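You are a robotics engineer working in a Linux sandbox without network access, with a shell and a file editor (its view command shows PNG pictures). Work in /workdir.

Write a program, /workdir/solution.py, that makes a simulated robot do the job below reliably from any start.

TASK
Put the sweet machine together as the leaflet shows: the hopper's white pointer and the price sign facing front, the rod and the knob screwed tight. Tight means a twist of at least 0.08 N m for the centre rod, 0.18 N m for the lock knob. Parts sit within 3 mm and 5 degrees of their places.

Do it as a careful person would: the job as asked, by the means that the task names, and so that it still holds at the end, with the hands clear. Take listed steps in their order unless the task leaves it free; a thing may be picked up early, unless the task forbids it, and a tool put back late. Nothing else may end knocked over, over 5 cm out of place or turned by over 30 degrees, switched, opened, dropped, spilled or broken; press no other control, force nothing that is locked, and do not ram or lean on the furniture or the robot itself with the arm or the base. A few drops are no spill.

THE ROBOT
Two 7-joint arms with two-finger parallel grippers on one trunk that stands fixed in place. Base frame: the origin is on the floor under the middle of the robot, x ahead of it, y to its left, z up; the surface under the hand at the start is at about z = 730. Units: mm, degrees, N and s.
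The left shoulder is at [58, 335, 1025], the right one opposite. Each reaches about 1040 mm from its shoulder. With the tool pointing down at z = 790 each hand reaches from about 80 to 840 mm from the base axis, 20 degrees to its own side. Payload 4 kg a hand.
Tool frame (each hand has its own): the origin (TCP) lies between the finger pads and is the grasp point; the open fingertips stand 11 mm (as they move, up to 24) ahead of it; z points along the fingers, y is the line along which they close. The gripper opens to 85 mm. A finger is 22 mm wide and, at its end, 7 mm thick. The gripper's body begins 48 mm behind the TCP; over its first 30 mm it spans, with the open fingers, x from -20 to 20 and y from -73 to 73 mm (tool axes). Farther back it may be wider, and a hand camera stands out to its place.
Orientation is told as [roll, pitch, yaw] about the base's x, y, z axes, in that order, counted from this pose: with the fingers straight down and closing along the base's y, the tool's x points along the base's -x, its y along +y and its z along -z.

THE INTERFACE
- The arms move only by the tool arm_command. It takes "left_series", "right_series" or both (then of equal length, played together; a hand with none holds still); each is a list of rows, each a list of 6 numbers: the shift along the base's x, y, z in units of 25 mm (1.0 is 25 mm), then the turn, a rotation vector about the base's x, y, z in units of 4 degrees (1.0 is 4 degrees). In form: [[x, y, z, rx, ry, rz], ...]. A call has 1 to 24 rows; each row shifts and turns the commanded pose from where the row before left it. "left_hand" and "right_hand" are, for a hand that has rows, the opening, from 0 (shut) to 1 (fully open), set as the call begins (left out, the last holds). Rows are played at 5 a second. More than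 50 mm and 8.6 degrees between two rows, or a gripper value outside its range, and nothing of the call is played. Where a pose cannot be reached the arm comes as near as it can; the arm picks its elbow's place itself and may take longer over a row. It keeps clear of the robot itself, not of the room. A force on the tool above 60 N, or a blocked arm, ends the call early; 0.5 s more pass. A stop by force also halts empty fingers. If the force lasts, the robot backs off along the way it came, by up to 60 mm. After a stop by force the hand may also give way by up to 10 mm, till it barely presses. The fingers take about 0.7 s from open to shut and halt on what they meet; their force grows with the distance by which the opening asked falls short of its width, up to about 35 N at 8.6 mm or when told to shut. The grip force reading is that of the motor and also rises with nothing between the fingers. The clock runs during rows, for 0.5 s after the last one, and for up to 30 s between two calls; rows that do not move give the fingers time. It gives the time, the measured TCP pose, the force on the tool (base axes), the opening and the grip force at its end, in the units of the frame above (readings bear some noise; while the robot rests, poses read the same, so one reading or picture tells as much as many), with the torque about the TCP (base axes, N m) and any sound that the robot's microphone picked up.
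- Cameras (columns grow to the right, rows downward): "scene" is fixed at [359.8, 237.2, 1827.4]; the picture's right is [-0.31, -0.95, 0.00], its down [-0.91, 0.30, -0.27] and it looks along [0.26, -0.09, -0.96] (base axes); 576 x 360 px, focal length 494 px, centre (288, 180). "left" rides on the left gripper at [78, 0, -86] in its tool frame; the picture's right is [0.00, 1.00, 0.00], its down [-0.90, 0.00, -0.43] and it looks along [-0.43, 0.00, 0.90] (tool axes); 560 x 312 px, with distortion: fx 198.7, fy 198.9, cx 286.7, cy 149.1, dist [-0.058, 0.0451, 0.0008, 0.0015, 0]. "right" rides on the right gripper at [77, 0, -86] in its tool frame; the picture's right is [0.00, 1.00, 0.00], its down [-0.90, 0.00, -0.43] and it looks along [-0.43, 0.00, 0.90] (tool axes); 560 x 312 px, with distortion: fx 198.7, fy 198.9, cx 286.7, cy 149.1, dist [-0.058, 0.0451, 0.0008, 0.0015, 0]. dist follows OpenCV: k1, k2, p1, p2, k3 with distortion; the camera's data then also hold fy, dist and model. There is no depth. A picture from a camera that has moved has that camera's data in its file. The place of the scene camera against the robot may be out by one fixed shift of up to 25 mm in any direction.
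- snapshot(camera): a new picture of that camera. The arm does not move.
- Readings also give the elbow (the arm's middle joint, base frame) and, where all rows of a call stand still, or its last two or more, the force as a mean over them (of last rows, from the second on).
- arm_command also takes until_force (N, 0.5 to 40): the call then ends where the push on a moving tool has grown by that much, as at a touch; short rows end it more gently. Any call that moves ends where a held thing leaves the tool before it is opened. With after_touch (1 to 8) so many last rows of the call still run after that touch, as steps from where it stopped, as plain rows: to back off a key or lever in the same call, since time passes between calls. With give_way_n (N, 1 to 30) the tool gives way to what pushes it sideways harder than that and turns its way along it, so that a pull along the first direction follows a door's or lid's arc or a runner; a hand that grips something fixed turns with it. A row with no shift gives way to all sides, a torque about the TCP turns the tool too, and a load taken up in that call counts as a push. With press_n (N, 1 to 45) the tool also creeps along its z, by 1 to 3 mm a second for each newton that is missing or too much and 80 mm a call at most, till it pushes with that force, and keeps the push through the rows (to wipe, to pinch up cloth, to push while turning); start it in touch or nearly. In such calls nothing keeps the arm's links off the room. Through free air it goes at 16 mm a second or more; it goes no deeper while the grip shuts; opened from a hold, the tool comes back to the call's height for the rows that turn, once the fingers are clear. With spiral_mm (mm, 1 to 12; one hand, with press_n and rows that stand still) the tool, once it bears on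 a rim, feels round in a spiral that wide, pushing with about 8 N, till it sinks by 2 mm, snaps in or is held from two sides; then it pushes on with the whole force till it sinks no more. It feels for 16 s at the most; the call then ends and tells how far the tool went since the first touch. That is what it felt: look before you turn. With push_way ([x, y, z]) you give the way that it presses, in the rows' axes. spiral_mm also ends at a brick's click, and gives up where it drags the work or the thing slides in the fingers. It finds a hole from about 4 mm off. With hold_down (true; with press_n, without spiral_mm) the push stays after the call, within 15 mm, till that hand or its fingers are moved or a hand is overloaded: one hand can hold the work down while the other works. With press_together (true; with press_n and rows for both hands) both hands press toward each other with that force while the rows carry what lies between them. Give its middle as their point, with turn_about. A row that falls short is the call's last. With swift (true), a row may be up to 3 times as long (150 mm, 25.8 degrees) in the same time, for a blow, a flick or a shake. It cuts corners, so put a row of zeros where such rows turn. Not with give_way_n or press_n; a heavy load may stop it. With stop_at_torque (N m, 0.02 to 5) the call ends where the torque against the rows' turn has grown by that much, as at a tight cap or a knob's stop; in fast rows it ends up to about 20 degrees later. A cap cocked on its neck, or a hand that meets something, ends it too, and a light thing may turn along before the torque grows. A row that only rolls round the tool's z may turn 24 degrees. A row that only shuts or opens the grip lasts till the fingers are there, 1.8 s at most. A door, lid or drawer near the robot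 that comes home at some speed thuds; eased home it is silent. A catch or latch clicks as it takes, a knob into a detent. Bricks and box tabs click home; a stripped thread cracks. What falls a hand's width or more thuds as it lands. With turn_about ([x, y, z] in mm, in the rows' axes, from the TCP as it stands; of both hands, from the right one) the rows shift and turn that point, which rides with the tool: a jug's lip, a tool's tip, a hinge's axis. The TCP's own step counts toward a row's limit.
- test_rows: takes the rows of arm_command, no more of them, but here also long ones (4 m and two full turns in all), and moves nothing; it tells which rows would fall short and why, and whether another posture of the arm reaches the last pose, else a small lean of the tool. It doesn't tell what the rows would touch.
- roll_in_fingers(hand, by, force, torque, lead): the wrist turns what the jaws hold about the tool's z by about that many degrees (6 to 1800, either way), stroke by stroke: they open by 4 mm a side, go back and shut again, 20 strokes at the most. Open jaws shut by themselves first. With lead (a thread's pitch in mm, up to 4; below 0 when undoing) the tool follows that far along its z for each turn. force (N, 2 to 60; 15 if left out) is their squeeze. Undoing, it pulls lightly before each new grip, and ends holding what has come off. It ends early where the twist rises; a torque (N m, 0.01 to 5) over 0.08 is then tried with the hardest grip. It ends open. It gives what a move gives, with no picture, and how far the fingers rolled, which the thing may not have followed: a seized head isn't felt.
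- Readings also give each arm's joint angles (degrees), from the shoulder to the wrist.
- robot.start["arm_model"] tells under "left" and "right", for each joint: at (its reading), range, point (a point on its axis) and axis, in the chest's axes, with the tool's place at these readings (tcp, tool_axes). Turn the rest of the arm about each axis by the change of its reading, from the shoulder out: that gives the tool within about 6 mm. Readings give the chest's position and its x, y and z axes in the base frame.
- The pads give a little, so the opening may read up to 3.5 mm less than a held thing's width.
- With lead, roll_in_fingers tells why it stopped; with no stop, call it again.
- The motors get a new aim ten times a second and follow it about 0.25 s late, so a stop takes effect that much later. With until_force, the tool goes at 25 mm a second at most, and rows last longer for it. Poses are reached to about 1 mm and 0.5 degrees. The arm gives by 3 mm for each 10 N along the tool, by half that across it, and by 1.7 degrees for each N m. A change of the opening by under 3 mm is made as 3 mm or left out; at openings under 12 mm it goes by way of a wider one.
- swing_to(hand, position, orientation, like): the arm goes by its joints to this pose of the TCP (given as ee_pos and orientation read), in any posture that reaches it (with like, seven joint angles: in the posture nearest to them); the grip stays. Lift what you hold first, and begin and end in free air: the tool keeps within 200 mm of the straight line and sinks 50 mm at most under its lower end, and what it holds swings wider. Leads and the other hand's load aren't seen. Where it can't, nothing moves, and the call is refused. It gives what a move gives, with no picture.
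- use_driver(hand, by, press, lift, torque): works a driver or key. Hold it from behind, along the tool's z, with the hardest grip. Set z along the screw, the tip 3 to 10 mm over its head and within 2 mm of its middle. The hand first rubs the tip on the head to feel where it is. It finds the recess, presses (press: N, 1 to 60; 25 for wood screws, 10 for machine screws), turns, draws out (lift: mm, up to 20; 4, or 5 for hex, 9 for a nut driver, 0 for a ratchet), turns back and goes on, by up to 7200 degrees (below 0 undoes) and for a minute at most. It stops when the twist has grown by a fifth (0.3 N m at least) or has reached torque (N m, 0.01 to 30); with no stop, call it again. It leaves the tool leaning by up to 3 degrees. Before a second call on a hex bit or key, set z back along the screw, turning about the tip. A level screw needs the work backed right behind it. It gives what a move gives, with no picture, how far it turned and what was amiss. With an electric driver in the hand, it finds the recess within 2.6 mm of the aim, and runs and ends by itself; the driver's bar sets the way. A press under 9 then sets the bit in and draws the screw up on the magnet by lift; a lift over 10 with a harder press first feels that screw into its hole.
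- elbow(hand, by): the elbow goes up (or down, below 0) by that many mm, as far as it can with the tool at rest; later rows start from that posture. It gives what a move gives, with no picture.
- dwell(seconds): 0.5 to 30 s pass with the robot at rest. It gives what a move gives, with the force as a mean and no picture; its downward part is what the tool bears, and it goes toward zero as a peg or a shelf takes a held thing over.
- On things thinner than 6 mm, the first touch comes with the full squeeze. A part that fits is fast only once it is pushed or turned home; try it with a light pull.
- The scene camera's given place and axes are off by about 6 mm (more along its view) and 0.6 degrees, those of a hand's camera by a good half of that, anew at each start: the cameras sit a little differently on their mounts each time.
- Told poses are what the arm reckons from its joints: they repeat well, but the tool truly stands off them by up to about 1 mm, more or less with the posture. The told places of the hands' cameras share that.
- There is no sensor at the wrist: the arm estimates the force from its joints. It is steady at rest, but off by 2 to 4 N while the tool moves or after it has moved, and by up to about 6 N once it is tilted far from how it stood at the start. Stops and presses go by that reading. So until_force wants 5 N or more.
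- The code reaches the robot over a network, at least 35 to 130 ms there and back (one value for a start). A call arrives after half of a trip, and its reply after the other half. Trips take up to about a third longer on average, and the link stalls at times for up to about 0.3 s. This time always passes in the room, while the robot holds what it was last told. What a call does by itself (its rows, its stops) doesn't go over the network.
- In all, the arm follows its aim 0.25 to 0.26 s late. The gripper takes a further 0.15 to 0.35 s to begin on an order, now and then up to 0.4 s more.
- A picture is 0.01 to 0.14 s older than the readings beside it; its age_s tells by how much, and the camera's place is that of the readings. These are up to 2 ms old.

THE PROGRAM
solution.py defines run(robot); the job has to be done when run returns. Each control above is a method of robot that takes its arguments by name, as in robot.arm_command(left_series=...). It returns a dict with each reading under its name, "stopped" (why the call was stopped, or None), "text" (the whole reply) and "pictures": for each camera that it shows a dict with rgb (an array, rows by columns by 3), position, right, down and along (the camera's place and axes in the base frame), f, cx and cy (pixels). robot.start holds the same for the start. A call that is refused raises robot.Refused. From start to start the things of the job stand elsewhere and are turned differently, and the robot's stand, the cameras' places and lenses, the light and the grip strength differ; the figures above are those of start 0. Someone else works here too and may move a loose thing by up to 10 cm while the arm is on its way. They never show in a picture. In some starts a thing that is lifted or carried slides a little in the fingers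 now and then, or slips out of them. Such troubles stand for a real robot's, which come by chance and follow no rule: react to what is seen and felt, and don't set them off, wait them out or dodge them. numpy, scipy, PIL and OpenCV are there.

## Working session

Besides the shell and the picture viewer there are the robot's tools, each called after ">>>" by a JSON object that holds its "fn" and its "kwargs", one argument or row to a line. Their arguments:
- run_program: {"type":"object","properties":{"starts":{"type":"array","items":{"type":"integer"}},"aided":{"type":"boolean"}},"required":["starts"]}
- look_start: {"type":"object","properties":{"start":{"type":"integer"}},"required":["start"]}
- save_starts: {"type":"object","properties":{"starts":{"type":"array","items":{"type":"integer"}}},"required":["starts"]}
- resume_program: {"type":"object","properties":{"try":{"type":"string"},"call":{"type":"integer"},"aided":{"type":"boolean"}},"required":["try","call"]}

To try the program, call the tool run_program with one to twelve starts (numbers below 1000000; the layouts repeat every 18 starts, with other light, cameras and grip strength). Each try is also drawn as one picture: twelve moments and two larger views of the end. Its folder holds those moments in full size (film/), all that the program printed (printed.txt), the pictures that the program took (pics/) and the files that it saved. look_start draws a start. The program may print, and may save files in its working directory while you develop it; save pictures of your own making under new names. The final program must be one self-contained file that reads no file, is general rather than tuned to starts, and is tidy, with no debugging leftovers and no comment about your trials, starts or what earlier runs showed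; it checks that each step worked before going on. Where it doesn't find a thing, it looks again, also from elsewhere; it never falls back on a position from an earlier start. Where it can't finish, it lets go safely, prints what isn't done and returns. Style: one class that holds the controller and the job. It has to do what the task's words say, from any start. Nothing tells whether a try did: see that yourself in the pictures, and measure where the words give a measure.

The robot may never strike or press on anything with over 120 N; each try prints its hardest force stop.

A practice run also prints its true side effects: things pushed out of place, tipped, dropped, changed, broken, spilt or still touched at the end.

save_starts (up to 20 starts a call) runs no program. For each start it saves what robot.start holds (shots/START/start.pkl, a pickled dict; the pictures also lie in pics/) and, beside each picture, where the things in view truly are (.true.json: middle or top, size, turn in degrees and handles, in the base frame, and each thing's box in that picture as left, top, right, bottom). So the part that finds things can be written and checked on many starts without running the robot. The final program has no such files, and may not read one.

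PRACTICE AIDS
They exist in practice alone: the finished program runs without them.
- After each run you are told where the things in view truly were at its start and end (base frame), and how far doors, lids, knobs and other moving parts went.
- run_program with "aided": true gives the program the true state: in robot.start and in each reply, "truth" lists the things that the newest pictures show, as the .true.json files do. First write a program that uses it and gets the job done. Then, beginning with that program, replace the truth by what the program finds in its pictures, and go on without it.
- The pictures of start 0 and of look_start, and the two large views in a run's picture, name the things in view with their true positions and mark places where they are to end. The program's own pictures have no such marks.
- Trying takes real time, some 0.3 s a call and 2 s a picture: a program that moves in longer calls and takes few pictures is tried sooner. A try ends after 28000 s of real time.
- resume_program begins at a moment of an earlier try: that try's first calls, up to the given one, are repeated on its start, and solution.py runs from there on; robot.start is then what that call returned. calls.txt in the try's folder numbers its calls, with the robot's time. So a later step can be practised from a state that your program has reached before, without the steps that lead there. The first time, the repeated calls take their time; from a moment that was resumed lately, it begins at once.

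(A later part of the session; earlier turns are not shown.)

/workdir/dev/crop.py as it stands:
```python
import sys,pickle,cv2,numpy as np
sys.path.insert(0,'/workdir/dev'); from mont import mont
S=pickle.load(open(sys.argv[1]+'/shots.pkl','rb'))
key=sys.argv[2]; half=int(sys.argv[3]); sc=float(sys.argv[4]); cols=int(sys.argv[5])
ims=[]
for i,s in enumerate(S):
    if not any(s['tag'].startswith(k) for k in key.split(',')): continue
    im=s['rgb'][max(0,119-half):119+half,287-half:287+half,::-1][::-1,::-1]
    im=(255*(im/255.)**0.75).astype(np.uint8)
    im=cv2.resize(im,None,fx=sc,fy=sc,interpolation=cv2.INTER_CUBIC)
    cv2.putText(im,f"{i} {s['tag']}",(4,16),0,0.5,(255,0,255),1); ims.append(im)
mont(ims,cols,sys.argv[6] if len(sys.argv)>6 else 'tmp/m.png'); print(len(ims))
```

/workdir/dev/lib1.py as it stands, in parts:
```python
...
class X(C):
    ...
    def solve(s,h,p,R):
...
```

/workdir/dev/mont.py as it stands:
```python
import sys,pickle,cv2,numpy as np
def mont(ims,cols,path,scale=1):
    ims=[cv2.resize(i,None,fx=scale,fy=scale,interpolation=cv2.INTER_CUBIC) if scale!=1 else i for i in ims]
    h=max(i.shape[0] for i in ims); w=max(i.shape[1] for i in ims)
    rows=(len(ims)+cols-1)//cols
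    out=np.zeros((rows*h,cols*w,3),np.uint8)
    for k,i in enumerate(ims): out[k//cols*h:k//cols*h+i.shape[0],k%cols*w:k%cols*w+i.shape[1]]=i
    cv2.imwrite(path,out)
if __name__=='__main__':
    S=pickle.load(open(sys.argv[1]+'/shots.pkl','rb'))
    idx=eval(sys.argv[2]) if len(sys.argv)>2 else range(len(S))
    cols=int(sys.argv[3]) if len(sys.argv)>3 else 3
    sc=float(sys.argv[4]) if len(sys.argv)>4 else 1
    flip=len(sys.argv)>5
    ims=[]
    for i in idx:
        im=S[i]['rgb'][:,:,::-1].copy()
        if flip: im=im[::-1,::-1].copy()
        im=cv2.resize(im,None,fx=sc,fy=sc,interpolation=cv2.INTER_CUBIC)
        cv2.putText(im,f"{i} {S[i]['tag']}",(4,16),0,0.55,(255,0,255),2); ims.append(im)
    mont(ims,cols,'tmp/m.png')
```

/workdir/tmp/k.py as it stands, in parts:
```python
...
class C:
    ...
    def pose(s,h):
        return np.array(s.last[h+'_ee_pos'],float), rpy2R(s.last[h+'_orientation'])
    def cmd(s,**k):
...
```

View /workdir/tmp/a.png

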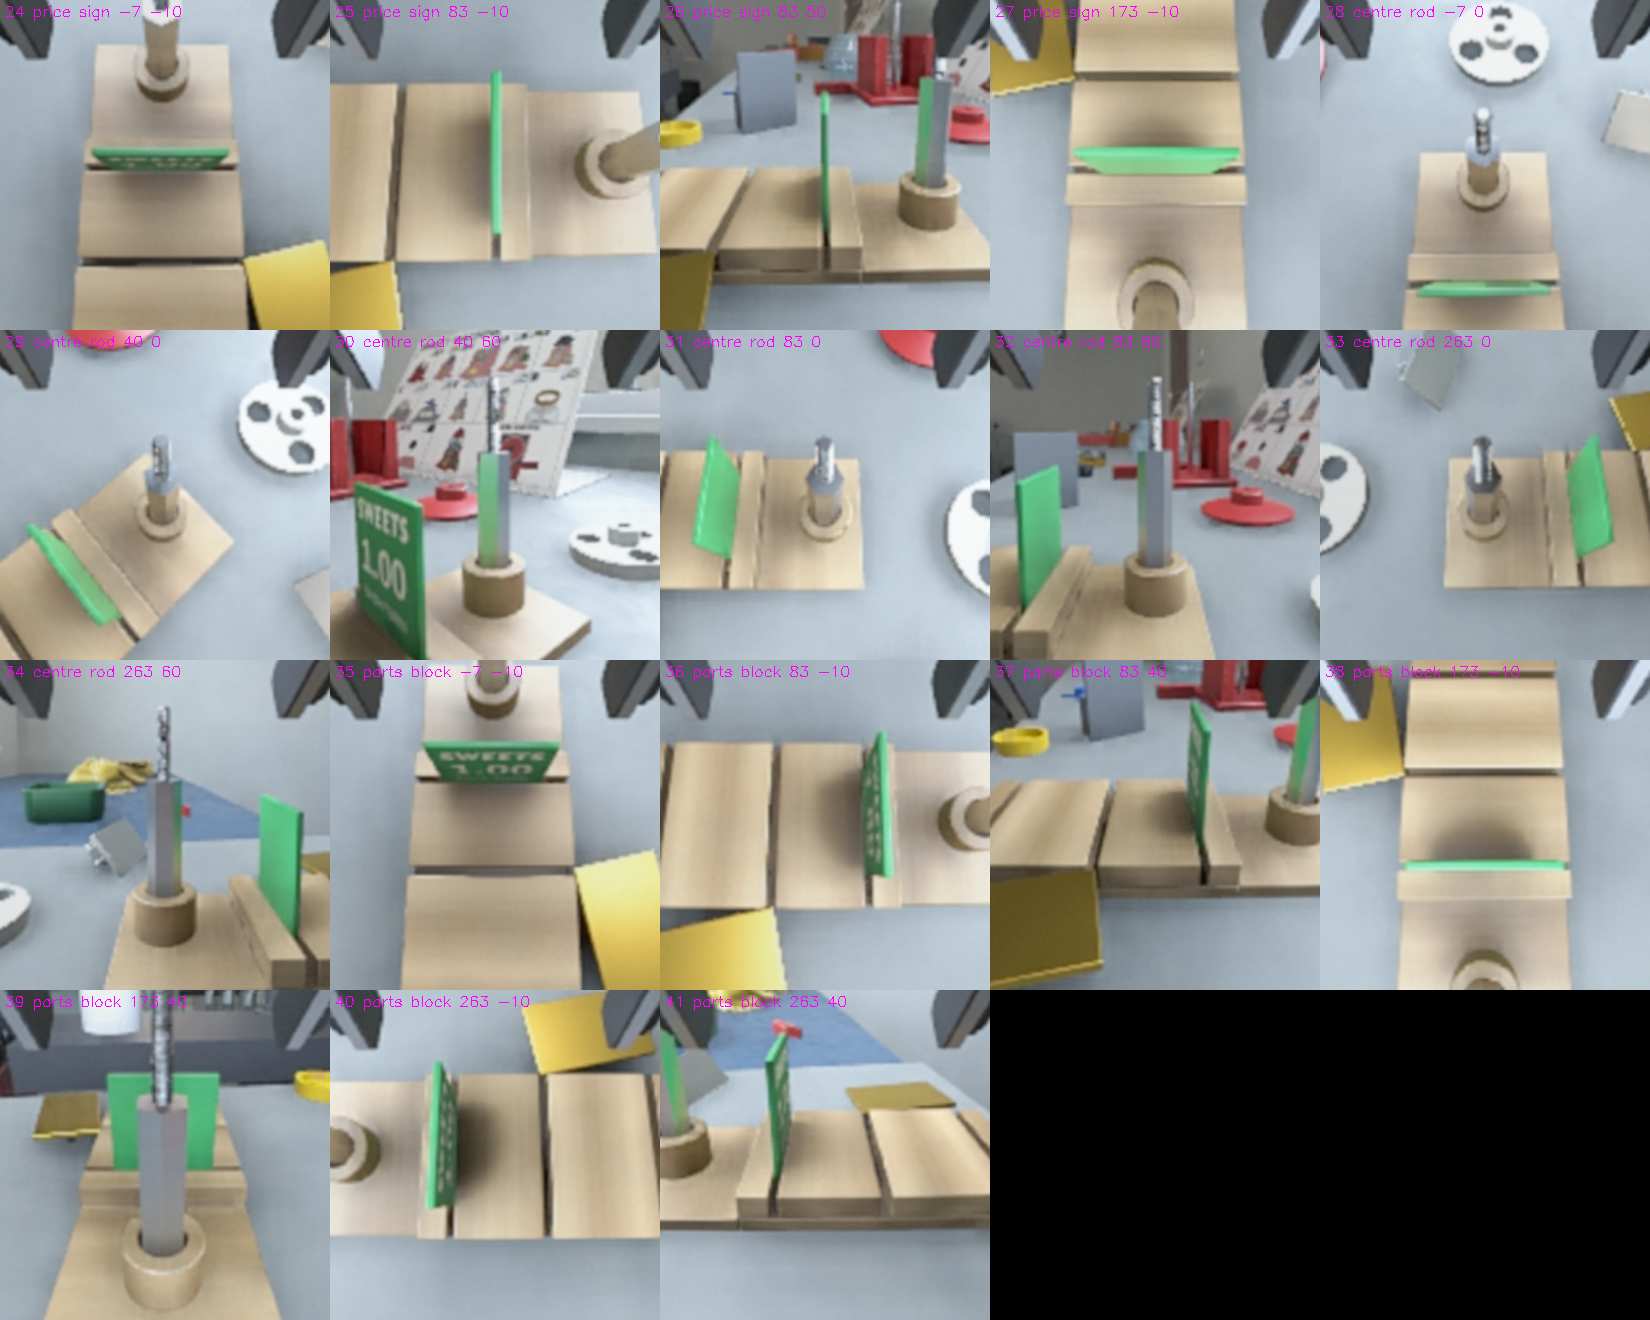

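View /workdir/tmp/b.png

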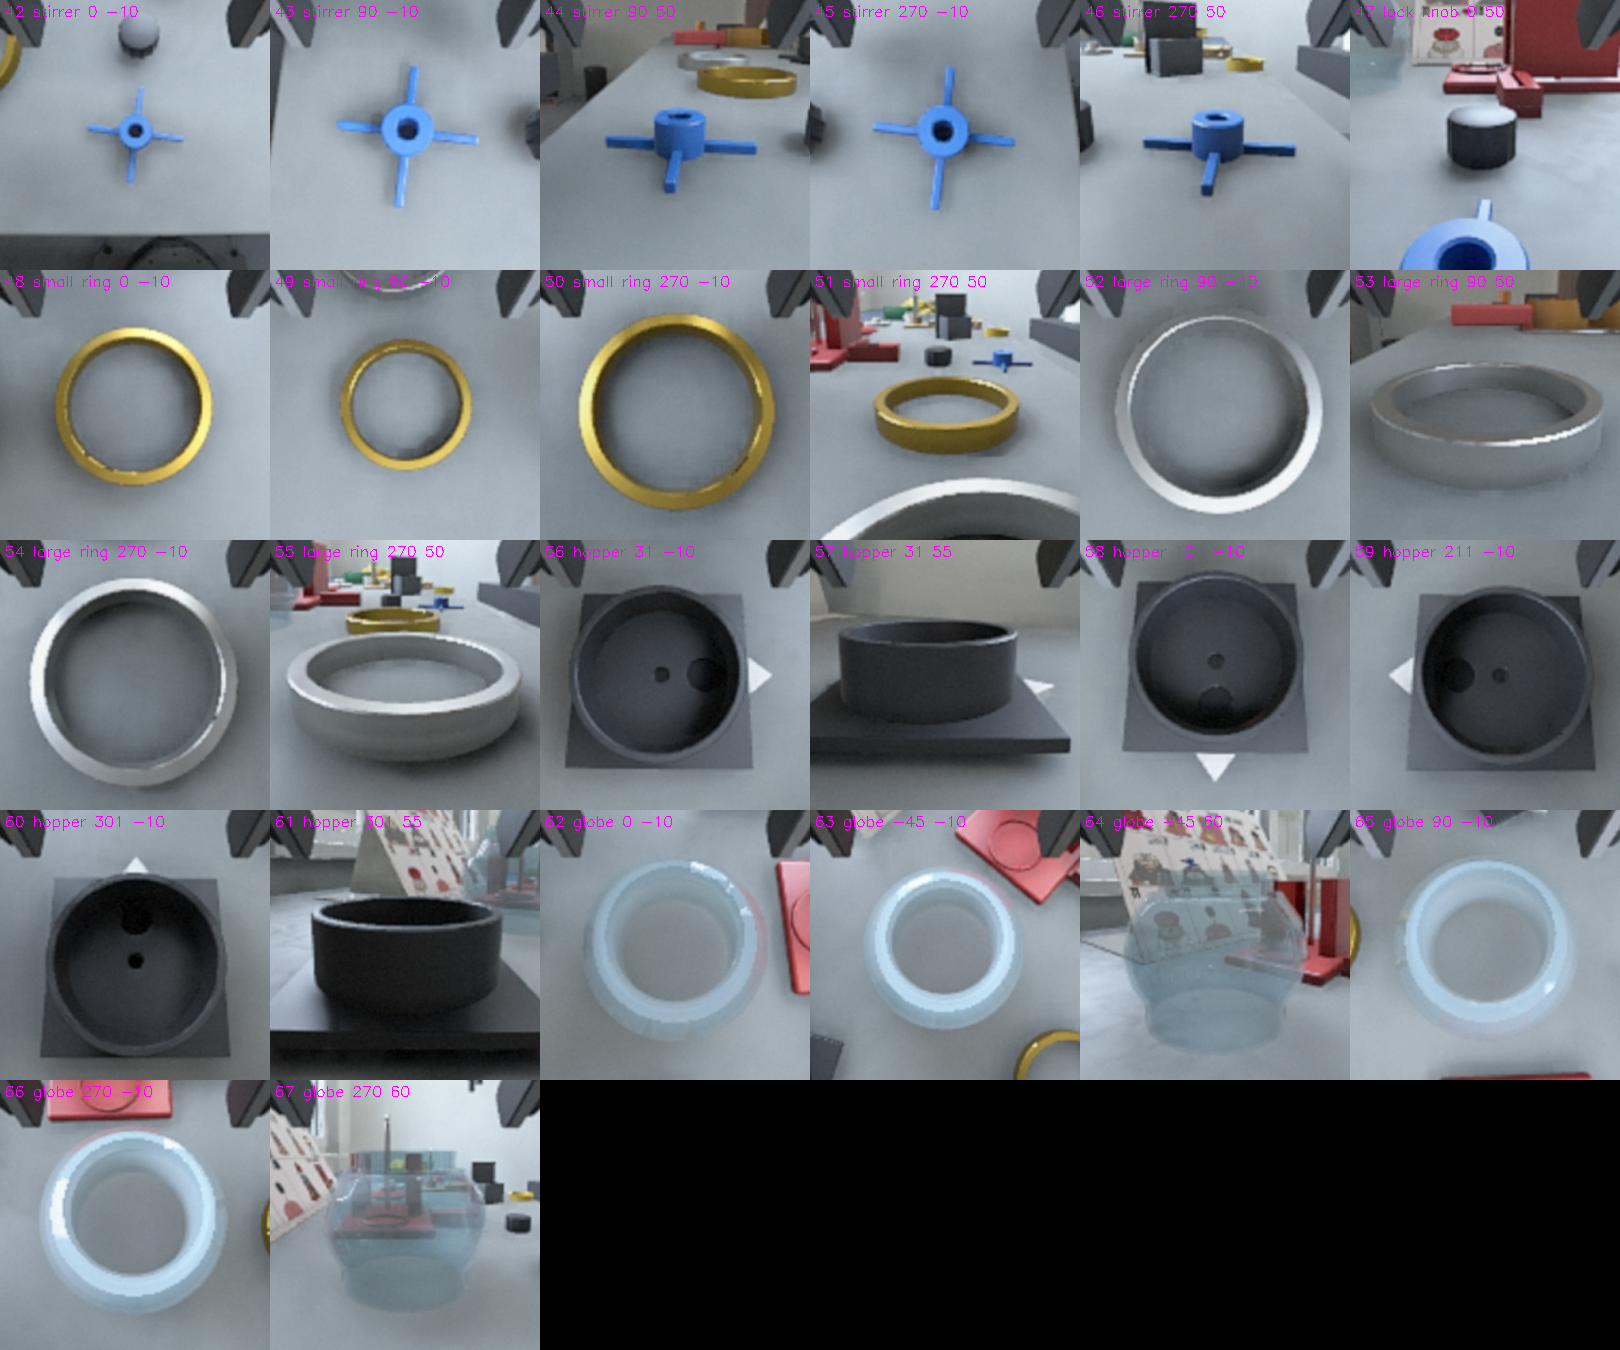

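```bash
cd /workdir; python3 dev/crop.py runs/007_start2 "slot" 45 3.5 5 tmp/a.png; python3 - <<'E'
import pickle,sys,cv2,numpy as np
sys.path.insert(0,'dev'); from mont import mont
S=pickle.load(open('runs/007_start2/shots.pkl','rb'))
G=[s for s in S if s['tag'].startswith('grip')]
O=[s for s in S if s['tag'].startswith('own 0')]
mont([(255*(s['rgb'][:,:,::-1]/255)**0.6).astype(np.uint8) for s in G+O],3,'tmp/b.png')
for s in G+O: print(s['tag'],s['position'],s['state']['left_ee_pos'],s['state']['left_opening'],s['state']['left_grasp_force'])
E
```

```text
14
grip 0 1 [ 450.7 -168.3 1110.5] [449.6, 59.9, 1050.0] 85.1 0.0
grip 0 0.5 [ 450.8 -168.3 1110.4] [449.6, 59.9, 1050.0] 42.4 0.1
grip 0 0 [ 450.8 -168.3 1110.4] [449.6, 59.8, 1050.0] 0.0 23.4
grip 90 1 [ 450.8 -168.3 1110.4] [450.1, 60.0, 1050.1] 85.1 0.1
grip 90 0.5 [ 450.8 -168.3 1110.4] [450.1, 60.0, 1050.1] 42.4 0.0
grip 90 0 [ 450.8 -168.3 1110.4] [450.1, 60.0, 1050.1] 0.0 23.6
own 0 1 [ 373.4   59.2 1136.2] [449.6, 59.9, 1050.0] 85.1 0.0
own 0 0.5 [ 373.4   59.2 1136.2] [449.6, 59.9, 1050.0] 42.4 0.1
own 0 0 [ 373.4   59.2 1136.2] [449.6, 59.8, 1050.0] 0.0 23.4
```

View /workdir/tmp/a.png

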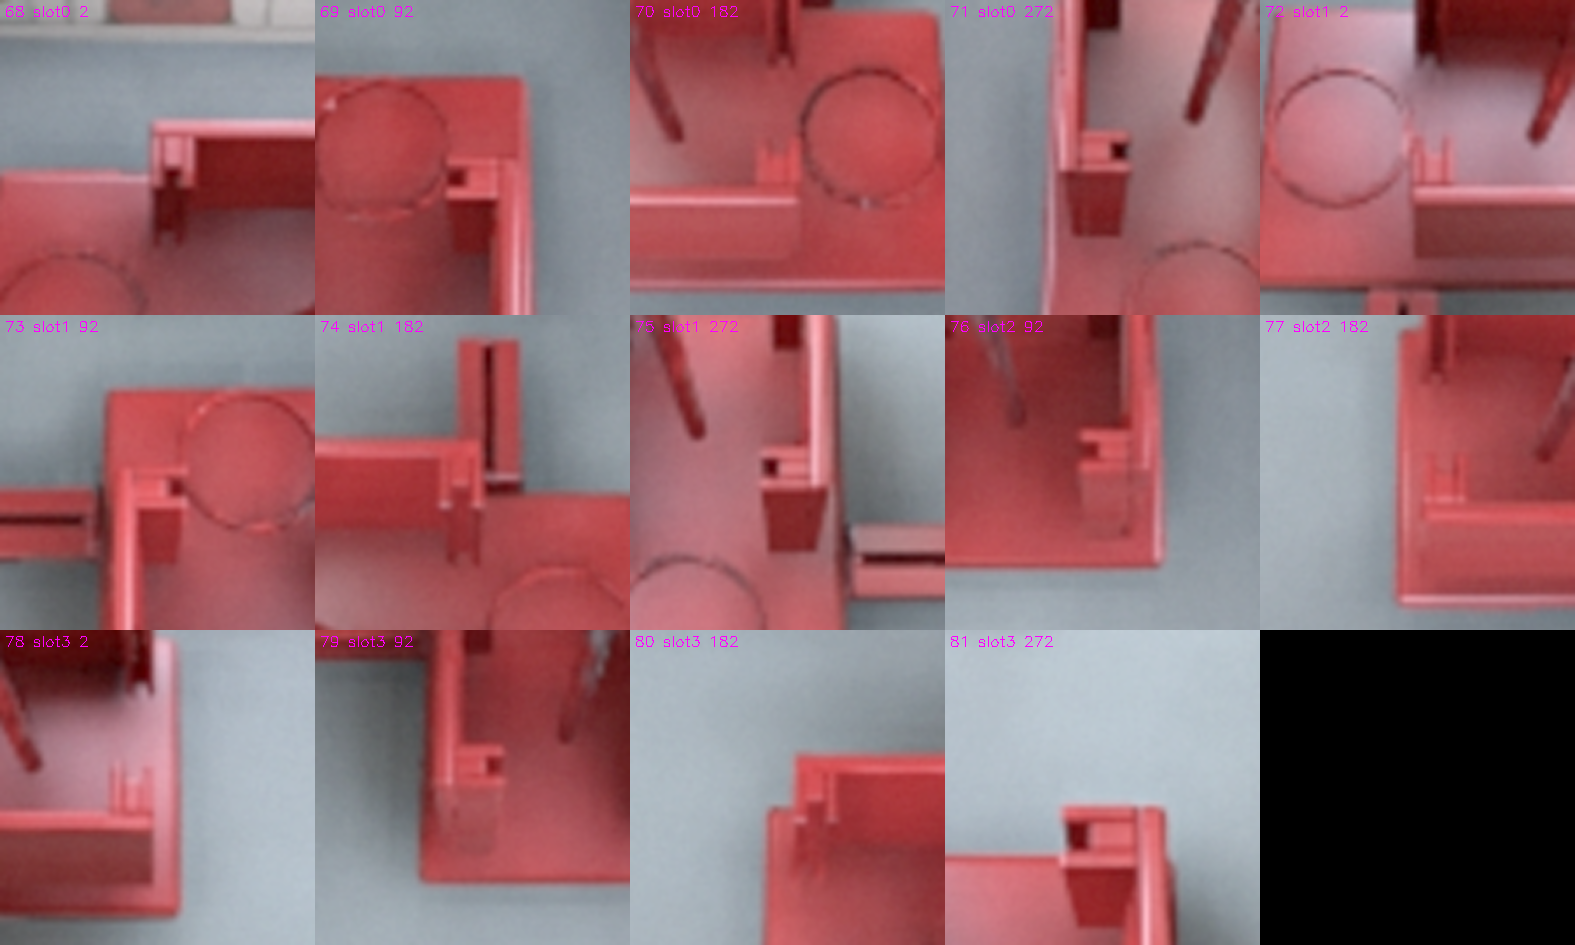

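View /workdir/tmp/b.png

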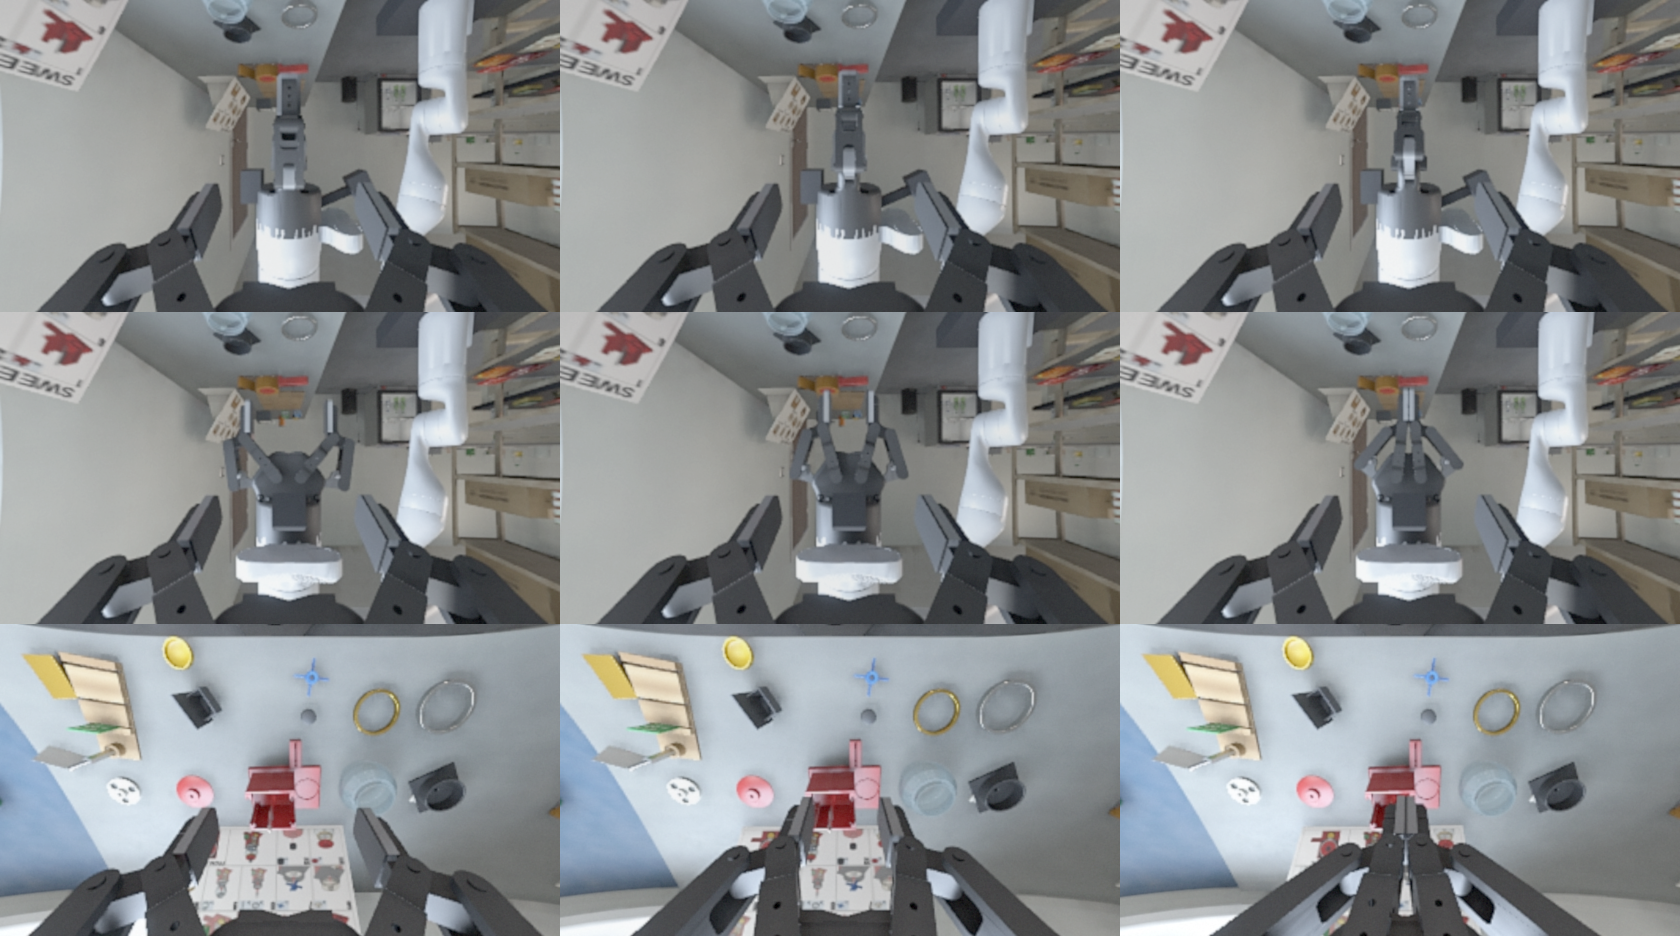

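```bash
cd /workdir; cat > dev/a_geom.py <<'E'
"""Assembles the sweet machine of the leaflet with two arms and their hand cameras.

Lengths are in mm, angles in degrees. A pose is a 4 x 4 matrix.
"""
import itertools
from types import SimpleNamespace as Record

import cv2
import numpy as np
from scipy.spatial.transform import Rotation

# ---------------------------------------------------------------- poses

UP = np.array([0.0, 0.0, 1.0])


def shift(x=0.0, y=0.0, z=0.0):
    pose = np.eye(4)
    pose[:3, 3] = x, y, z
    return pose


def turn(axis, angle):
    i, j = {"x": (1, 2), "y": (2, 0), "z": (0, 1)}[axis]
    c, s = np.cos(np.radians(angle)), np.sin(np.radians(angle))
    pose = np.eye(4)
    pose[i, i], pose[i, j], pose[j, i], pose[j, j] = c, -s, s, c
    return pose


def twist(step):
    """The pose of a shift and a rotation vector."""
    pose = shift(*step[:3])
    pose[:3, :3] = cv2.Rodrigues(np.radians(np.asarray(step[3:6], float)))[0]
    return pose


def inverse(pose):
    back = np.eye(4)
    back[:3, :3] = pose[:3, :3].T
    back[:3, 3] = -pose[:3, :3].T @ pose[:3, 3]
    return back


def apply(pose, points):
    return np.asarray(points, float) @ pose[:3, :3].T + pose[:3, 3]


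def difference(start, end):
    """Shift and rotation vector, in the outer axes, from one pose to another."""
    rotation = Rotation.from_matrix(end[:3, :3] @ start[:3, :3].T)
    return np.r_[end[:3, 3] - start[:3, 3], rotation.as_rotvec(degrees=True)]


def heading(vector):
    return np.degrees(np.arctan2(vector[1], vector[0]))


def wrap(angle, period=360.0):
    return (angle + period / 2) % period - period / 2


def norm(vector):
    return np.linalg.norm(vector, axis=-1)


def unit(vector):
    vector = np.asarray(vector, float)
    return vector / np.maximum(norm(vector), 1e-9)[..., None]


DOWN = turn("y", 180)

# ---------------------------------------------------------------- shapes


def half_planes(outline):
    outline = np.array(outline, float)
    sides = np.roll(outline, -1, 0) - outline
    normals = unit(sides[:, ::-1] * [1, -1])
    offsets = (normals * outline).sum(1)
    sign = np.sign(offsets - normals @ outline.mean(0))
    return outline, normals * sign[:, None], offsets * sign


def prism(outline, low, high, frame=np.eye(4)):
    """A convex outline in x and y, drawn out along z."""
    outline, normals, offsets = half_planes(outline)
    normals = np.vstack([np.c_[normals, np.zeros(len(normals))], UP, -UP]) @ frame[:3, :3].T
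    offsets = np.r_[offsets, high, -low] + normals @ frame[:3, 3]
    foot, top = (apply(frame, np.c_[outline, np.full(len(outline), z)]) for z in (low, high))
    lines = [*zip(foot, np.roll(foot, 1, 0)), *zip(top, np.roll(top, 1, 0)), *zip(foot, top)]
    return Record(axis=None, normals=normals, offsets=offsets, lines=lines, corners=np.vstack([foot, top]))


def box(x0, x1, y0, y1, z0, z1, frame=np.eye(4)):
    return prism([(x0, y0), (x1, y0), (x1, y1), (x0, y1)], min(z0, z1), max(z0, z1), frame)


def lathe(outline, axis=(0.0, 0.0)):
    """A convex outline in radius and z, turned about an upright axis."""
    outline, normals, offsets = half_planes(outline)
    outer = (outline[:, 0] > 0) | (np.roll(outline[:, 0], -1) > 0)
    reach = outline[:, 0].max()
    corners = [(axis[0] + s * reach, axis[1] + s * reach, z) for s in (-1, 1) for z in outline[:, 1]]
    return Record(axis=np.array(axis, float), outline=outline, sides=normals,
                  normals=normals[outer], offsets=offsets[outer], corners=np.array(corners))


def tube(inner, outer, low, high, axis=(0.0, 0.0)):
    return lathe([(inner, low), (outer, low), (outer, high), (inner, high)], axis)


def distance(solids, points):
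    """How far the points lie outside the solids at least; below 0 inside."""
    flat = np.asarray(points, np.float32).reshape(-1, 3).T
    nearest = np.full(flat.shape[1], np.inf, np.float32)
    for solid in solids:
        place = flat
        if solid.axis is not None:
            place = np.stack([np.hypot(flat[0] - solid.axis[0], flat[1] - solid.axis[1]), flat[2]])
        np.minimum(nearest, (solid.normals @ place - solid.offsets[:, None]).max(0), out=nearest)
    return nearest.reshape(np.shape(points)[:-1])


def edges_of(solids, spacing=2.0):
    """Points on the outer edges of the united solids, and the edges' directions."""
    points, tangents = [], []
    for solid in solids:
        if solid.axis is None:
            for a, b in solid.lines:
                count = max(1, round(norm(b - a) / spacing))
                points.append(a + np.outer((np.arange(count) + 0.5) / count, b - a))
                tangents.append(np.tile(unit(b - a), (count, 1)))
            continue
        for radius, z in solid.outline[solid.outline[:, 0] > 0]:
            angles = np.linspace(0, 2 * np.pi, max(12, round(2 * np.pi * radius / spacing)), endpoint=False)
            c, s = np.cos(angles), np.sin(angles)
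            points.append(np.c_[solid.axis[0] + radius * c, solid.axis[1] + radius * s, z + 0 * c])
            tangents.append(np.c_[-s, c, 0 * c])
    points, tangents = np.vstack(points), np.vstack(tangents)
    across = unit(np.cross(tangents, np.where(np.abs(tangents[:, 2:]) > 0.9, [1.0, 0, 0], UP)))
    angles = np.radians(np.arange(16) * 22.5 + 11)[:, None, None]
    around = points + 0.3 * (np.cos(angles) * across + np.sin(angles) * np.cross(tangents, across))
    outer = (distance(solids, around) < 0).sum(0) <= 6
    return points[outer], tangents[outer]


def contours_of(solids, eye, spacing=2.0):
    """Points where a sight line grazes the round faces, and the contours' directions."""
    points, tangents = [np.zeros((0, 3))], [np.zeros((0, 3))]
    for solid in solids:
        if solid.axis is None:
            continue
        offset = eye[:2] - solid.axis
        for a, b, normal in zip(solid.outline, np.roll(solid.outline, -1, 0), solid.sides):
            if normal[0] < 0.3:
                continue
            cosine = (a[0] - normal[1] / normal[0] * (eye[2] - a[1])) / max(norm(offset), 1e-6)
            if abs(cosine) > 0.95:
                continue
            count = max(1, round(norm(b - a) / spacing))
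            profile = a + np.outer((np.arange(count) + 0.5) / count, b - a)
            for side in (-1, 1):
                angle = np.arctan2(offset[1], offset[0]) + side * np.arccos(cosine)
                outward = np.array([np.cos(angle), np.sin(angle)])
                points.append(np.c_[solid.axis + np.outer(profile[:, 0], outward), profile[:, 1]])
                tangents.append(np.tile(unit(np.r_[(b - a)[0] * outward, (b - a)[1]]), (count, 1)))
    return np.vstack(points), np.vstack(tangents)


def shape(solids, **more):
    corners = np.vstack([solid.corners for solid in solids])
    points, tangents = edges_of(solids)
    return Record(solids=solids, points=points, tangents=tangents, low=corners.min(0), high=corners.max(0), **more)


def hidden(body, pose, points, eye, margin=-0.15):
    """Which of the points the body hides from the eye."""
    back = inverse(pose)
    points, eye = apply(back, points), apply(back, eye)
    ways = unit(eye - points) + 1e-9
    pad = max(margin, 0.0)
    a, b = (body.low - pad - points) / ways, (body.high + pad - points) / ways
    enter = np.maximum(np.minimum(a, b).max(1), 0.5)
    leave = np.minimum(np.maximum(a, b).min(1), norm(eye - points))
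    covered = np.zeros(len(points), bool)
    active = np.flatnonzero(enter < leave)
    while len(active):
        gap = distance(body.solids, points[active] + ways[active] * enter[active, None]) - margin
        covered[active] = gap < 0
        enter[active] += np.maximum(gap, 1.2)
        active = active[(gap >= 0) & (enter[active] < leave[active])]
    return covered


E
cat > dev/b_vision.py <<'E'
# ---------------------------------------------------------------- seeing


def make_view(picture, camera=None):
    """A picture with its told camera pose; camera holds the mount's correction."""
    axes = np.column_stack([picture["right"], picture["down"], picture["along"]])
    told = shift(*picture["position"])
    told[:3, :3] = Rotation.from_matrix(axes).as_matrix()
    rgb = np.asarray(picture["rgb"], np.float32)
    return Record(told=told, camera=camera or Record(error=np.zeros(7)), rgb=rgb, tool=None, gripper=None,
                  smooth=cv2.GaussianBlur(np.sqrt(rgb + 4) * 16, (0, 0), 0.6),
                  focal=np.array([picture["f"], picture.get("fy", picture["f"])]),
                  centre=np.array([picture["cx"], picture["cy"]]) - 0.5,
                  lens=np.array(picture.get("dist", np.zeros(5)), float))


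def eye_of(view):
    return view.told @ twist(view.camera.error)


def project(view, points):
    local = apply(inverse(eye_of(view)), points)
    depth = np.maximum(local[..., 2], 1e-3)
    x, y = np.clip(local[..., 0] / depth, -3, 3), np.clip(local[..., 1] / depth, -3, 3)
    k1, k2, p1, p2, k3 = view.lens
    r2 = x * x + y * y
    radial = 1 + r2 * (k1 + r2 * (k2 + r2 * k3))
    u = x * radial + 2 * p1 * x * y + p2 * (r2 + 2 * x * x)
    v = y * radial + p1 * (r2 + 2 * y * y) + 2 * p2 * x * y
    return np.stack([u, v], -1) * view.focal * (1 + view.camera.error[6] / 100) + view.centre


def in_frame(view, pixels, border=3):
    rows, columns = view.rgb.shape[:2]
    return ((pixels >= border) & (pixels < [columns - 1 - border, rows - 1 - border])).all(-1)


def sample(image, pixels):
    pixels = np.asarray(pixels, np.float32)
    if pixels.ndim == 2:
        return sample(image, pixels[:, None])[:, 0]
    return cv2.remap(image, pixels, None, cv2.INTER_LINEAR, borderMode=cv2.BORDER_REPLICATE)


def visible_edges(view, body, pose, blockers=()):
    """The body's edge points and directions, in its own frame, that the view can show."""
    eye = eye_of(view)[:3, 3]
    grazing = contours_of(body.solids, apply(inverse(pose), eye))
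    points, tangents = np.vstack([body.points, grazing[0]]), np.vstack([body.tangents, grazing[1]])
    placed = apply(pose, points)
    foreshortened = np.abs((unit(placed - eye) * (tangents @ pose[:3, :3].T)).sum(1)) > 0.96
    keep = np.flatnonzero(in_frame(view, project(view, placed)) & ~foreshortened)
    covers = [(body, pose, -0.15)] + [(other, where, 0.3) for other, where in blockers]
    if view.gripper is not None:
        covers.append((view.gripper, view.tool, 1.5))
    for other, where, margin in covers:
        if len(keep) and not getattr(other, "glassy", False):
            keep = keep[~hidden(other, where, placed[keep], eye, margin)]
    return points[keep], tangents[keep]


def edge_profiles(view, points, tangents, reach):
    """Where the edge points fall in the view, their normals there and the contrast along these."""
    pixels = project(view, points)
    along = project(view, points + tangents * 0.5) - pixels
    length = norm(along)
    along = unit(along)
    normals = along[:, ::-1] * [1, -1]
    steps = np.arange(-reach - 0.5, reach + 0.51, 0.5)
    lines = pixels[:, None] + steps[:, None] * normals[:, None]
    colours = sum(sample(view.smooth, lines + side * along[:, None]) for side in (-1, 0, 1)) / 3
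    contrast = norm(colours[:, 2:] - colours[:, :-2])
    return pixels, normals, steps[1:-1], contrast, length


def nearest_edges(steps, contrast, spread):
    """For each profile the offset to its likeliest edge, and how far that can be trusted."""
    left, middle, right = contrast[:, :-2], contrast[:, 1:-1], contrast[:, 2:]
    peak = (middle > left) & (middle >= right)
    offsets = steps[1:-1] + 0.25 * (right - left) / np.where(peak, 2 * middle - left - right, np.inf)
    strength = np.clip((middle - 3) / 14, 0, 1) * (middle / (contrast.max(1, keepdims=True) + 1e-6)) ** 0.7
    chance = peak * strength * np.exp(-0.5 * (offsets / spread) ** 2)
    total = chance.sum(1)
    return (chance * offsets).sum(1) / (total + 1e-9), np.minimum(total, 1.0)


def fit(sightings, place, prior, spreads=(4, 3, 2, 1.5, 1, 0.8, 0.8)):
    """Moves bodies, and cameras if wanted, till their edges meet those in the views.

    sightings lists (view, body, blockers). place(x) gives a pose for each of them and may set camera errors;
    prior is how far each x is expected to lie from 0. Gives x, the share of the edges met and x's covariance.
    """
    prior = np.asarray(prior, float)
    x, shown = np.zeros(len(prior)), None
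    for number, spread in enumerate(spreads):
        poses = place(x)
        if number % 3 == 0:
            shown = [visible_edges(view, body, pose, blockers)
                     for (view, body, blockers), pose in zip(sightings, poses)]
        used = [i for i, (points, _) in enumerate(shown) if len(points)]
        if not used:
            return x, 0.0, np.diag(prior ** 2)
        found = []
        for i in used:
            pixels, normals, steps, contrast, length = edge_profiles(
                sightings[i][0], apply(poses[i], shown[i][0]), shown[i][1] @ poses[i][:3, :3].T,
                np.ceil(2.5 * spread))
            found.append((pixels, normals, *nearest_edges(steps, contrast, spread), np.minimum(length, 1.0)))
        pixels, normals, offsets, trust, length = (np.concatenate(column) for column in zip(*found))
        slopes = []
        for nudge in np.eye(len(x)) * 0.02:
            moved = place(x + nudge)
            there = np.vstack([project(sightings[i][0], apply(moved[i], shown[i][0])) for i in used])
            slopes.append(((there - pixels) * normals).sum(1) / 0.02)
        weighted = np.array(slopes) * trust * length
        normal = weighted @ np.transpose(slopes) + np.diag(prior ** -2)
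        x = x + np.linalg.solve(normal, weighted @ offsets - x / prior ** 2) * (1.4 if spread > 1 else 1.1)
    place(x)
    return x, float((trust * length).sum() / length.sum()), np.linalg.inv(normal)


E
cat > dev/tools.py <<'E'
import pickle,sys,os
sys.path.insert(0,'/workdir/dev')
from mont import mont
def load(*names):
    for n in names: exec(compile(open(f'/workdir/dev/{n}.py').read(),n,'exec'),globals())
load('a_geom','b_vision')
def tool_pose(state,h):
    T=shift(*state[h+'_ee_pos']); T[:3,:3]=Rotation.from_euler('xyz',state[h+'_orientation'],degrees=True).as_matrix(); return T@DOWN
def views(run,cams=None):
    S=pickle.load(open(f'/workdir/runs/{run}/shots.pkl','rb'))
    cams=cams if cams is not None else {h:Record(error=np.zeros(7)) for h in('left','right','scene')}
    V=[]
    for s in S:
        v=make_view(s,cams[s['cam']]); v.tag=s['tag']; v.truth={t['name']:t for t in s['truth'] or []}; v.hand=s['cam']; v.state=s['state']
        if s['cam']!='scene':
            v.tool=tool_pose(s['state'],s['cam']); v.opening=s['state'][s['cam']+'_opening']
            if 'gripper_shape' in globals(): v.gripper=gripper_shape(v.opening)
        V.append(v)
    return V,cams
def overlay(v,items,sc=4,pad=12,crop=True,gamma=0.75,size=None):
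    px=[project(v,apply(p,visible_edges(v,b,p,bl)[0])) for b,p,bl in items]
    allp=np.vstack(px)
    im=(255*(v.rgb[:,:,::-1]/255)**gamma).astype(np.uint8)
    lo=np.zeros(2,int); hi=np.array(im.shape[1::-1])
    if crop and len(allp):
        lo=np.maximum(allp.min(0)-pad,0).astype(int); hi=np.minimum(allp.max(0)+pad,hi).astype(int)
    if size: sc=size/(hi-lo).max()
    im=cv2.resize(im[lo[1]:hi[1],lo[0]:hi[0]],None,fx=sc,fy=sc,interpolation=cv2.INTER_CUBIC)
    cols=[(0,255,0),(255,0,255),(255,255,0),(0,165,255),(255,0,0),(0,0,255)]
    for k,P in enumerate(px):
        for p in ((P-lo+0.5)*sc-0.5): cv2.circle(im,(int(p[0]*8),int(p[1]*8)),8,cols[k%6],-1,cv2.LINE_AA,3)
    return im
def ortho(v,T,xr,yr,res=4,grid=10,gamma=0.75):
    X,Y=np.meshgrid(np.arange(xr[0],xr[1],1/res),np.arange(yr[1],yr[0],-1/res))
    px=project(v,apply(T,np.stack([X,Y,0*X],-1))).astype('f4')
    im=cv2.remap(v.rgb[:,:,::-1].copy(),px,None,cv2.INTER_CUBIC)
    im=(255*(np.clip(im,0,255)/255)**gamma).astype(np.uint8)
    if grid:
        for x in range(int(np.ceil(xr[0]/grid))*grid,int(xr[1]),grid):
            cv2.putText(im,str(x),(int((x-xr[0])*res)-8,10),0,0.33,(255,0,0),1)
            for y in range(int(np.ceil(yr[0]/grid))*grid,int(yr[1]),grid):
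                cv2.drawMarker(im,(int((x-xr[0])*res),int((yr[1]-y)*res)),(0,255,0),cv2.MARKER_CROSS,5)
        for y in range(int(np.ceil(yr[0]/grid))*grid,int(yr[1]),grid): cv2.putText(im,str(y),(0,int((yr[1]-y)*res)+4),0,0.33,(255,0,0),1)
    return im
E
cat > dev/c_grip.py <<'E'
def fingertip(opening):
    """How far the fingertips stand ahead of the TCP."""
    return np.sqrt(57.5 ** 2 - (opening / 2 - 5.7) ** 2) - 33.0


def gripper_solids(opening):
    half, tip = opening / 2, fingertip(opening)
    knuckle = np.array([62.0, -87.0]) + (1 - opening / 85) * np.array([-6.0, 23.5])
    solids = []
    for side in (-1, 1):
        plane = np.array([[0, 0, side, 0], [side, 0, 0, 0], [0, 1, 0, 0], [0, 0, 0, 1.0]])
        solids += [
            prism([(half, tip), (half + 7.5, tip), (half + 8.5, tip - 38), (half, tip - 38)], -11, 11, plane),
            prism([(half + 1, tip - 37), (half + 14, tip - 34), (half + 32, tip - 47), (half + 32, tip - 57),
                   (half + 1, tip - 51)], -14, 14, plane),
            prism([(half + 32, tip - 49), (half + 19, tip - 53), knuckle + [-30, -6], knuckle + [7, -5],
                   knuckle + [7, 3]], -14, 14, plane),
            prism([(half + 1, tip - 41), (half + 14, tip - 43), (21, -80), (6, -75)], -20, 20, plane)]
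    return solids + [box(-20, 20, -38, 38, -100, -62)]


def gripper_shape(opening):
    solids = gripper_solids(opening)
    corners = np.vstack([solid.corners for solid in solids])
    return Record(solids=solids, low=corners.min(0), high=corners.max(0))


E
cat > tmp/g.py <<'E'
import sys; sys.path.insert(0,'dev'); import tools; tools.load('c_grip'); from tools import *
V,cams=views('006_start4')
t=V[26].truth['sweet machine base']
T=shift(t['centre'][0],t['centre'][1],730)@turn('z',t['yaw'])@shift(-31,26)
ims=[ortho(V[i],T@shift(z=z),(-65,125),(-115,65),4) for i,z in((26,12),(34,12),(26,95),(34,95))]
mont(ims,2,'tmp/a.png')
E
python3 tmp/g.py
```

```text
(no output)
```

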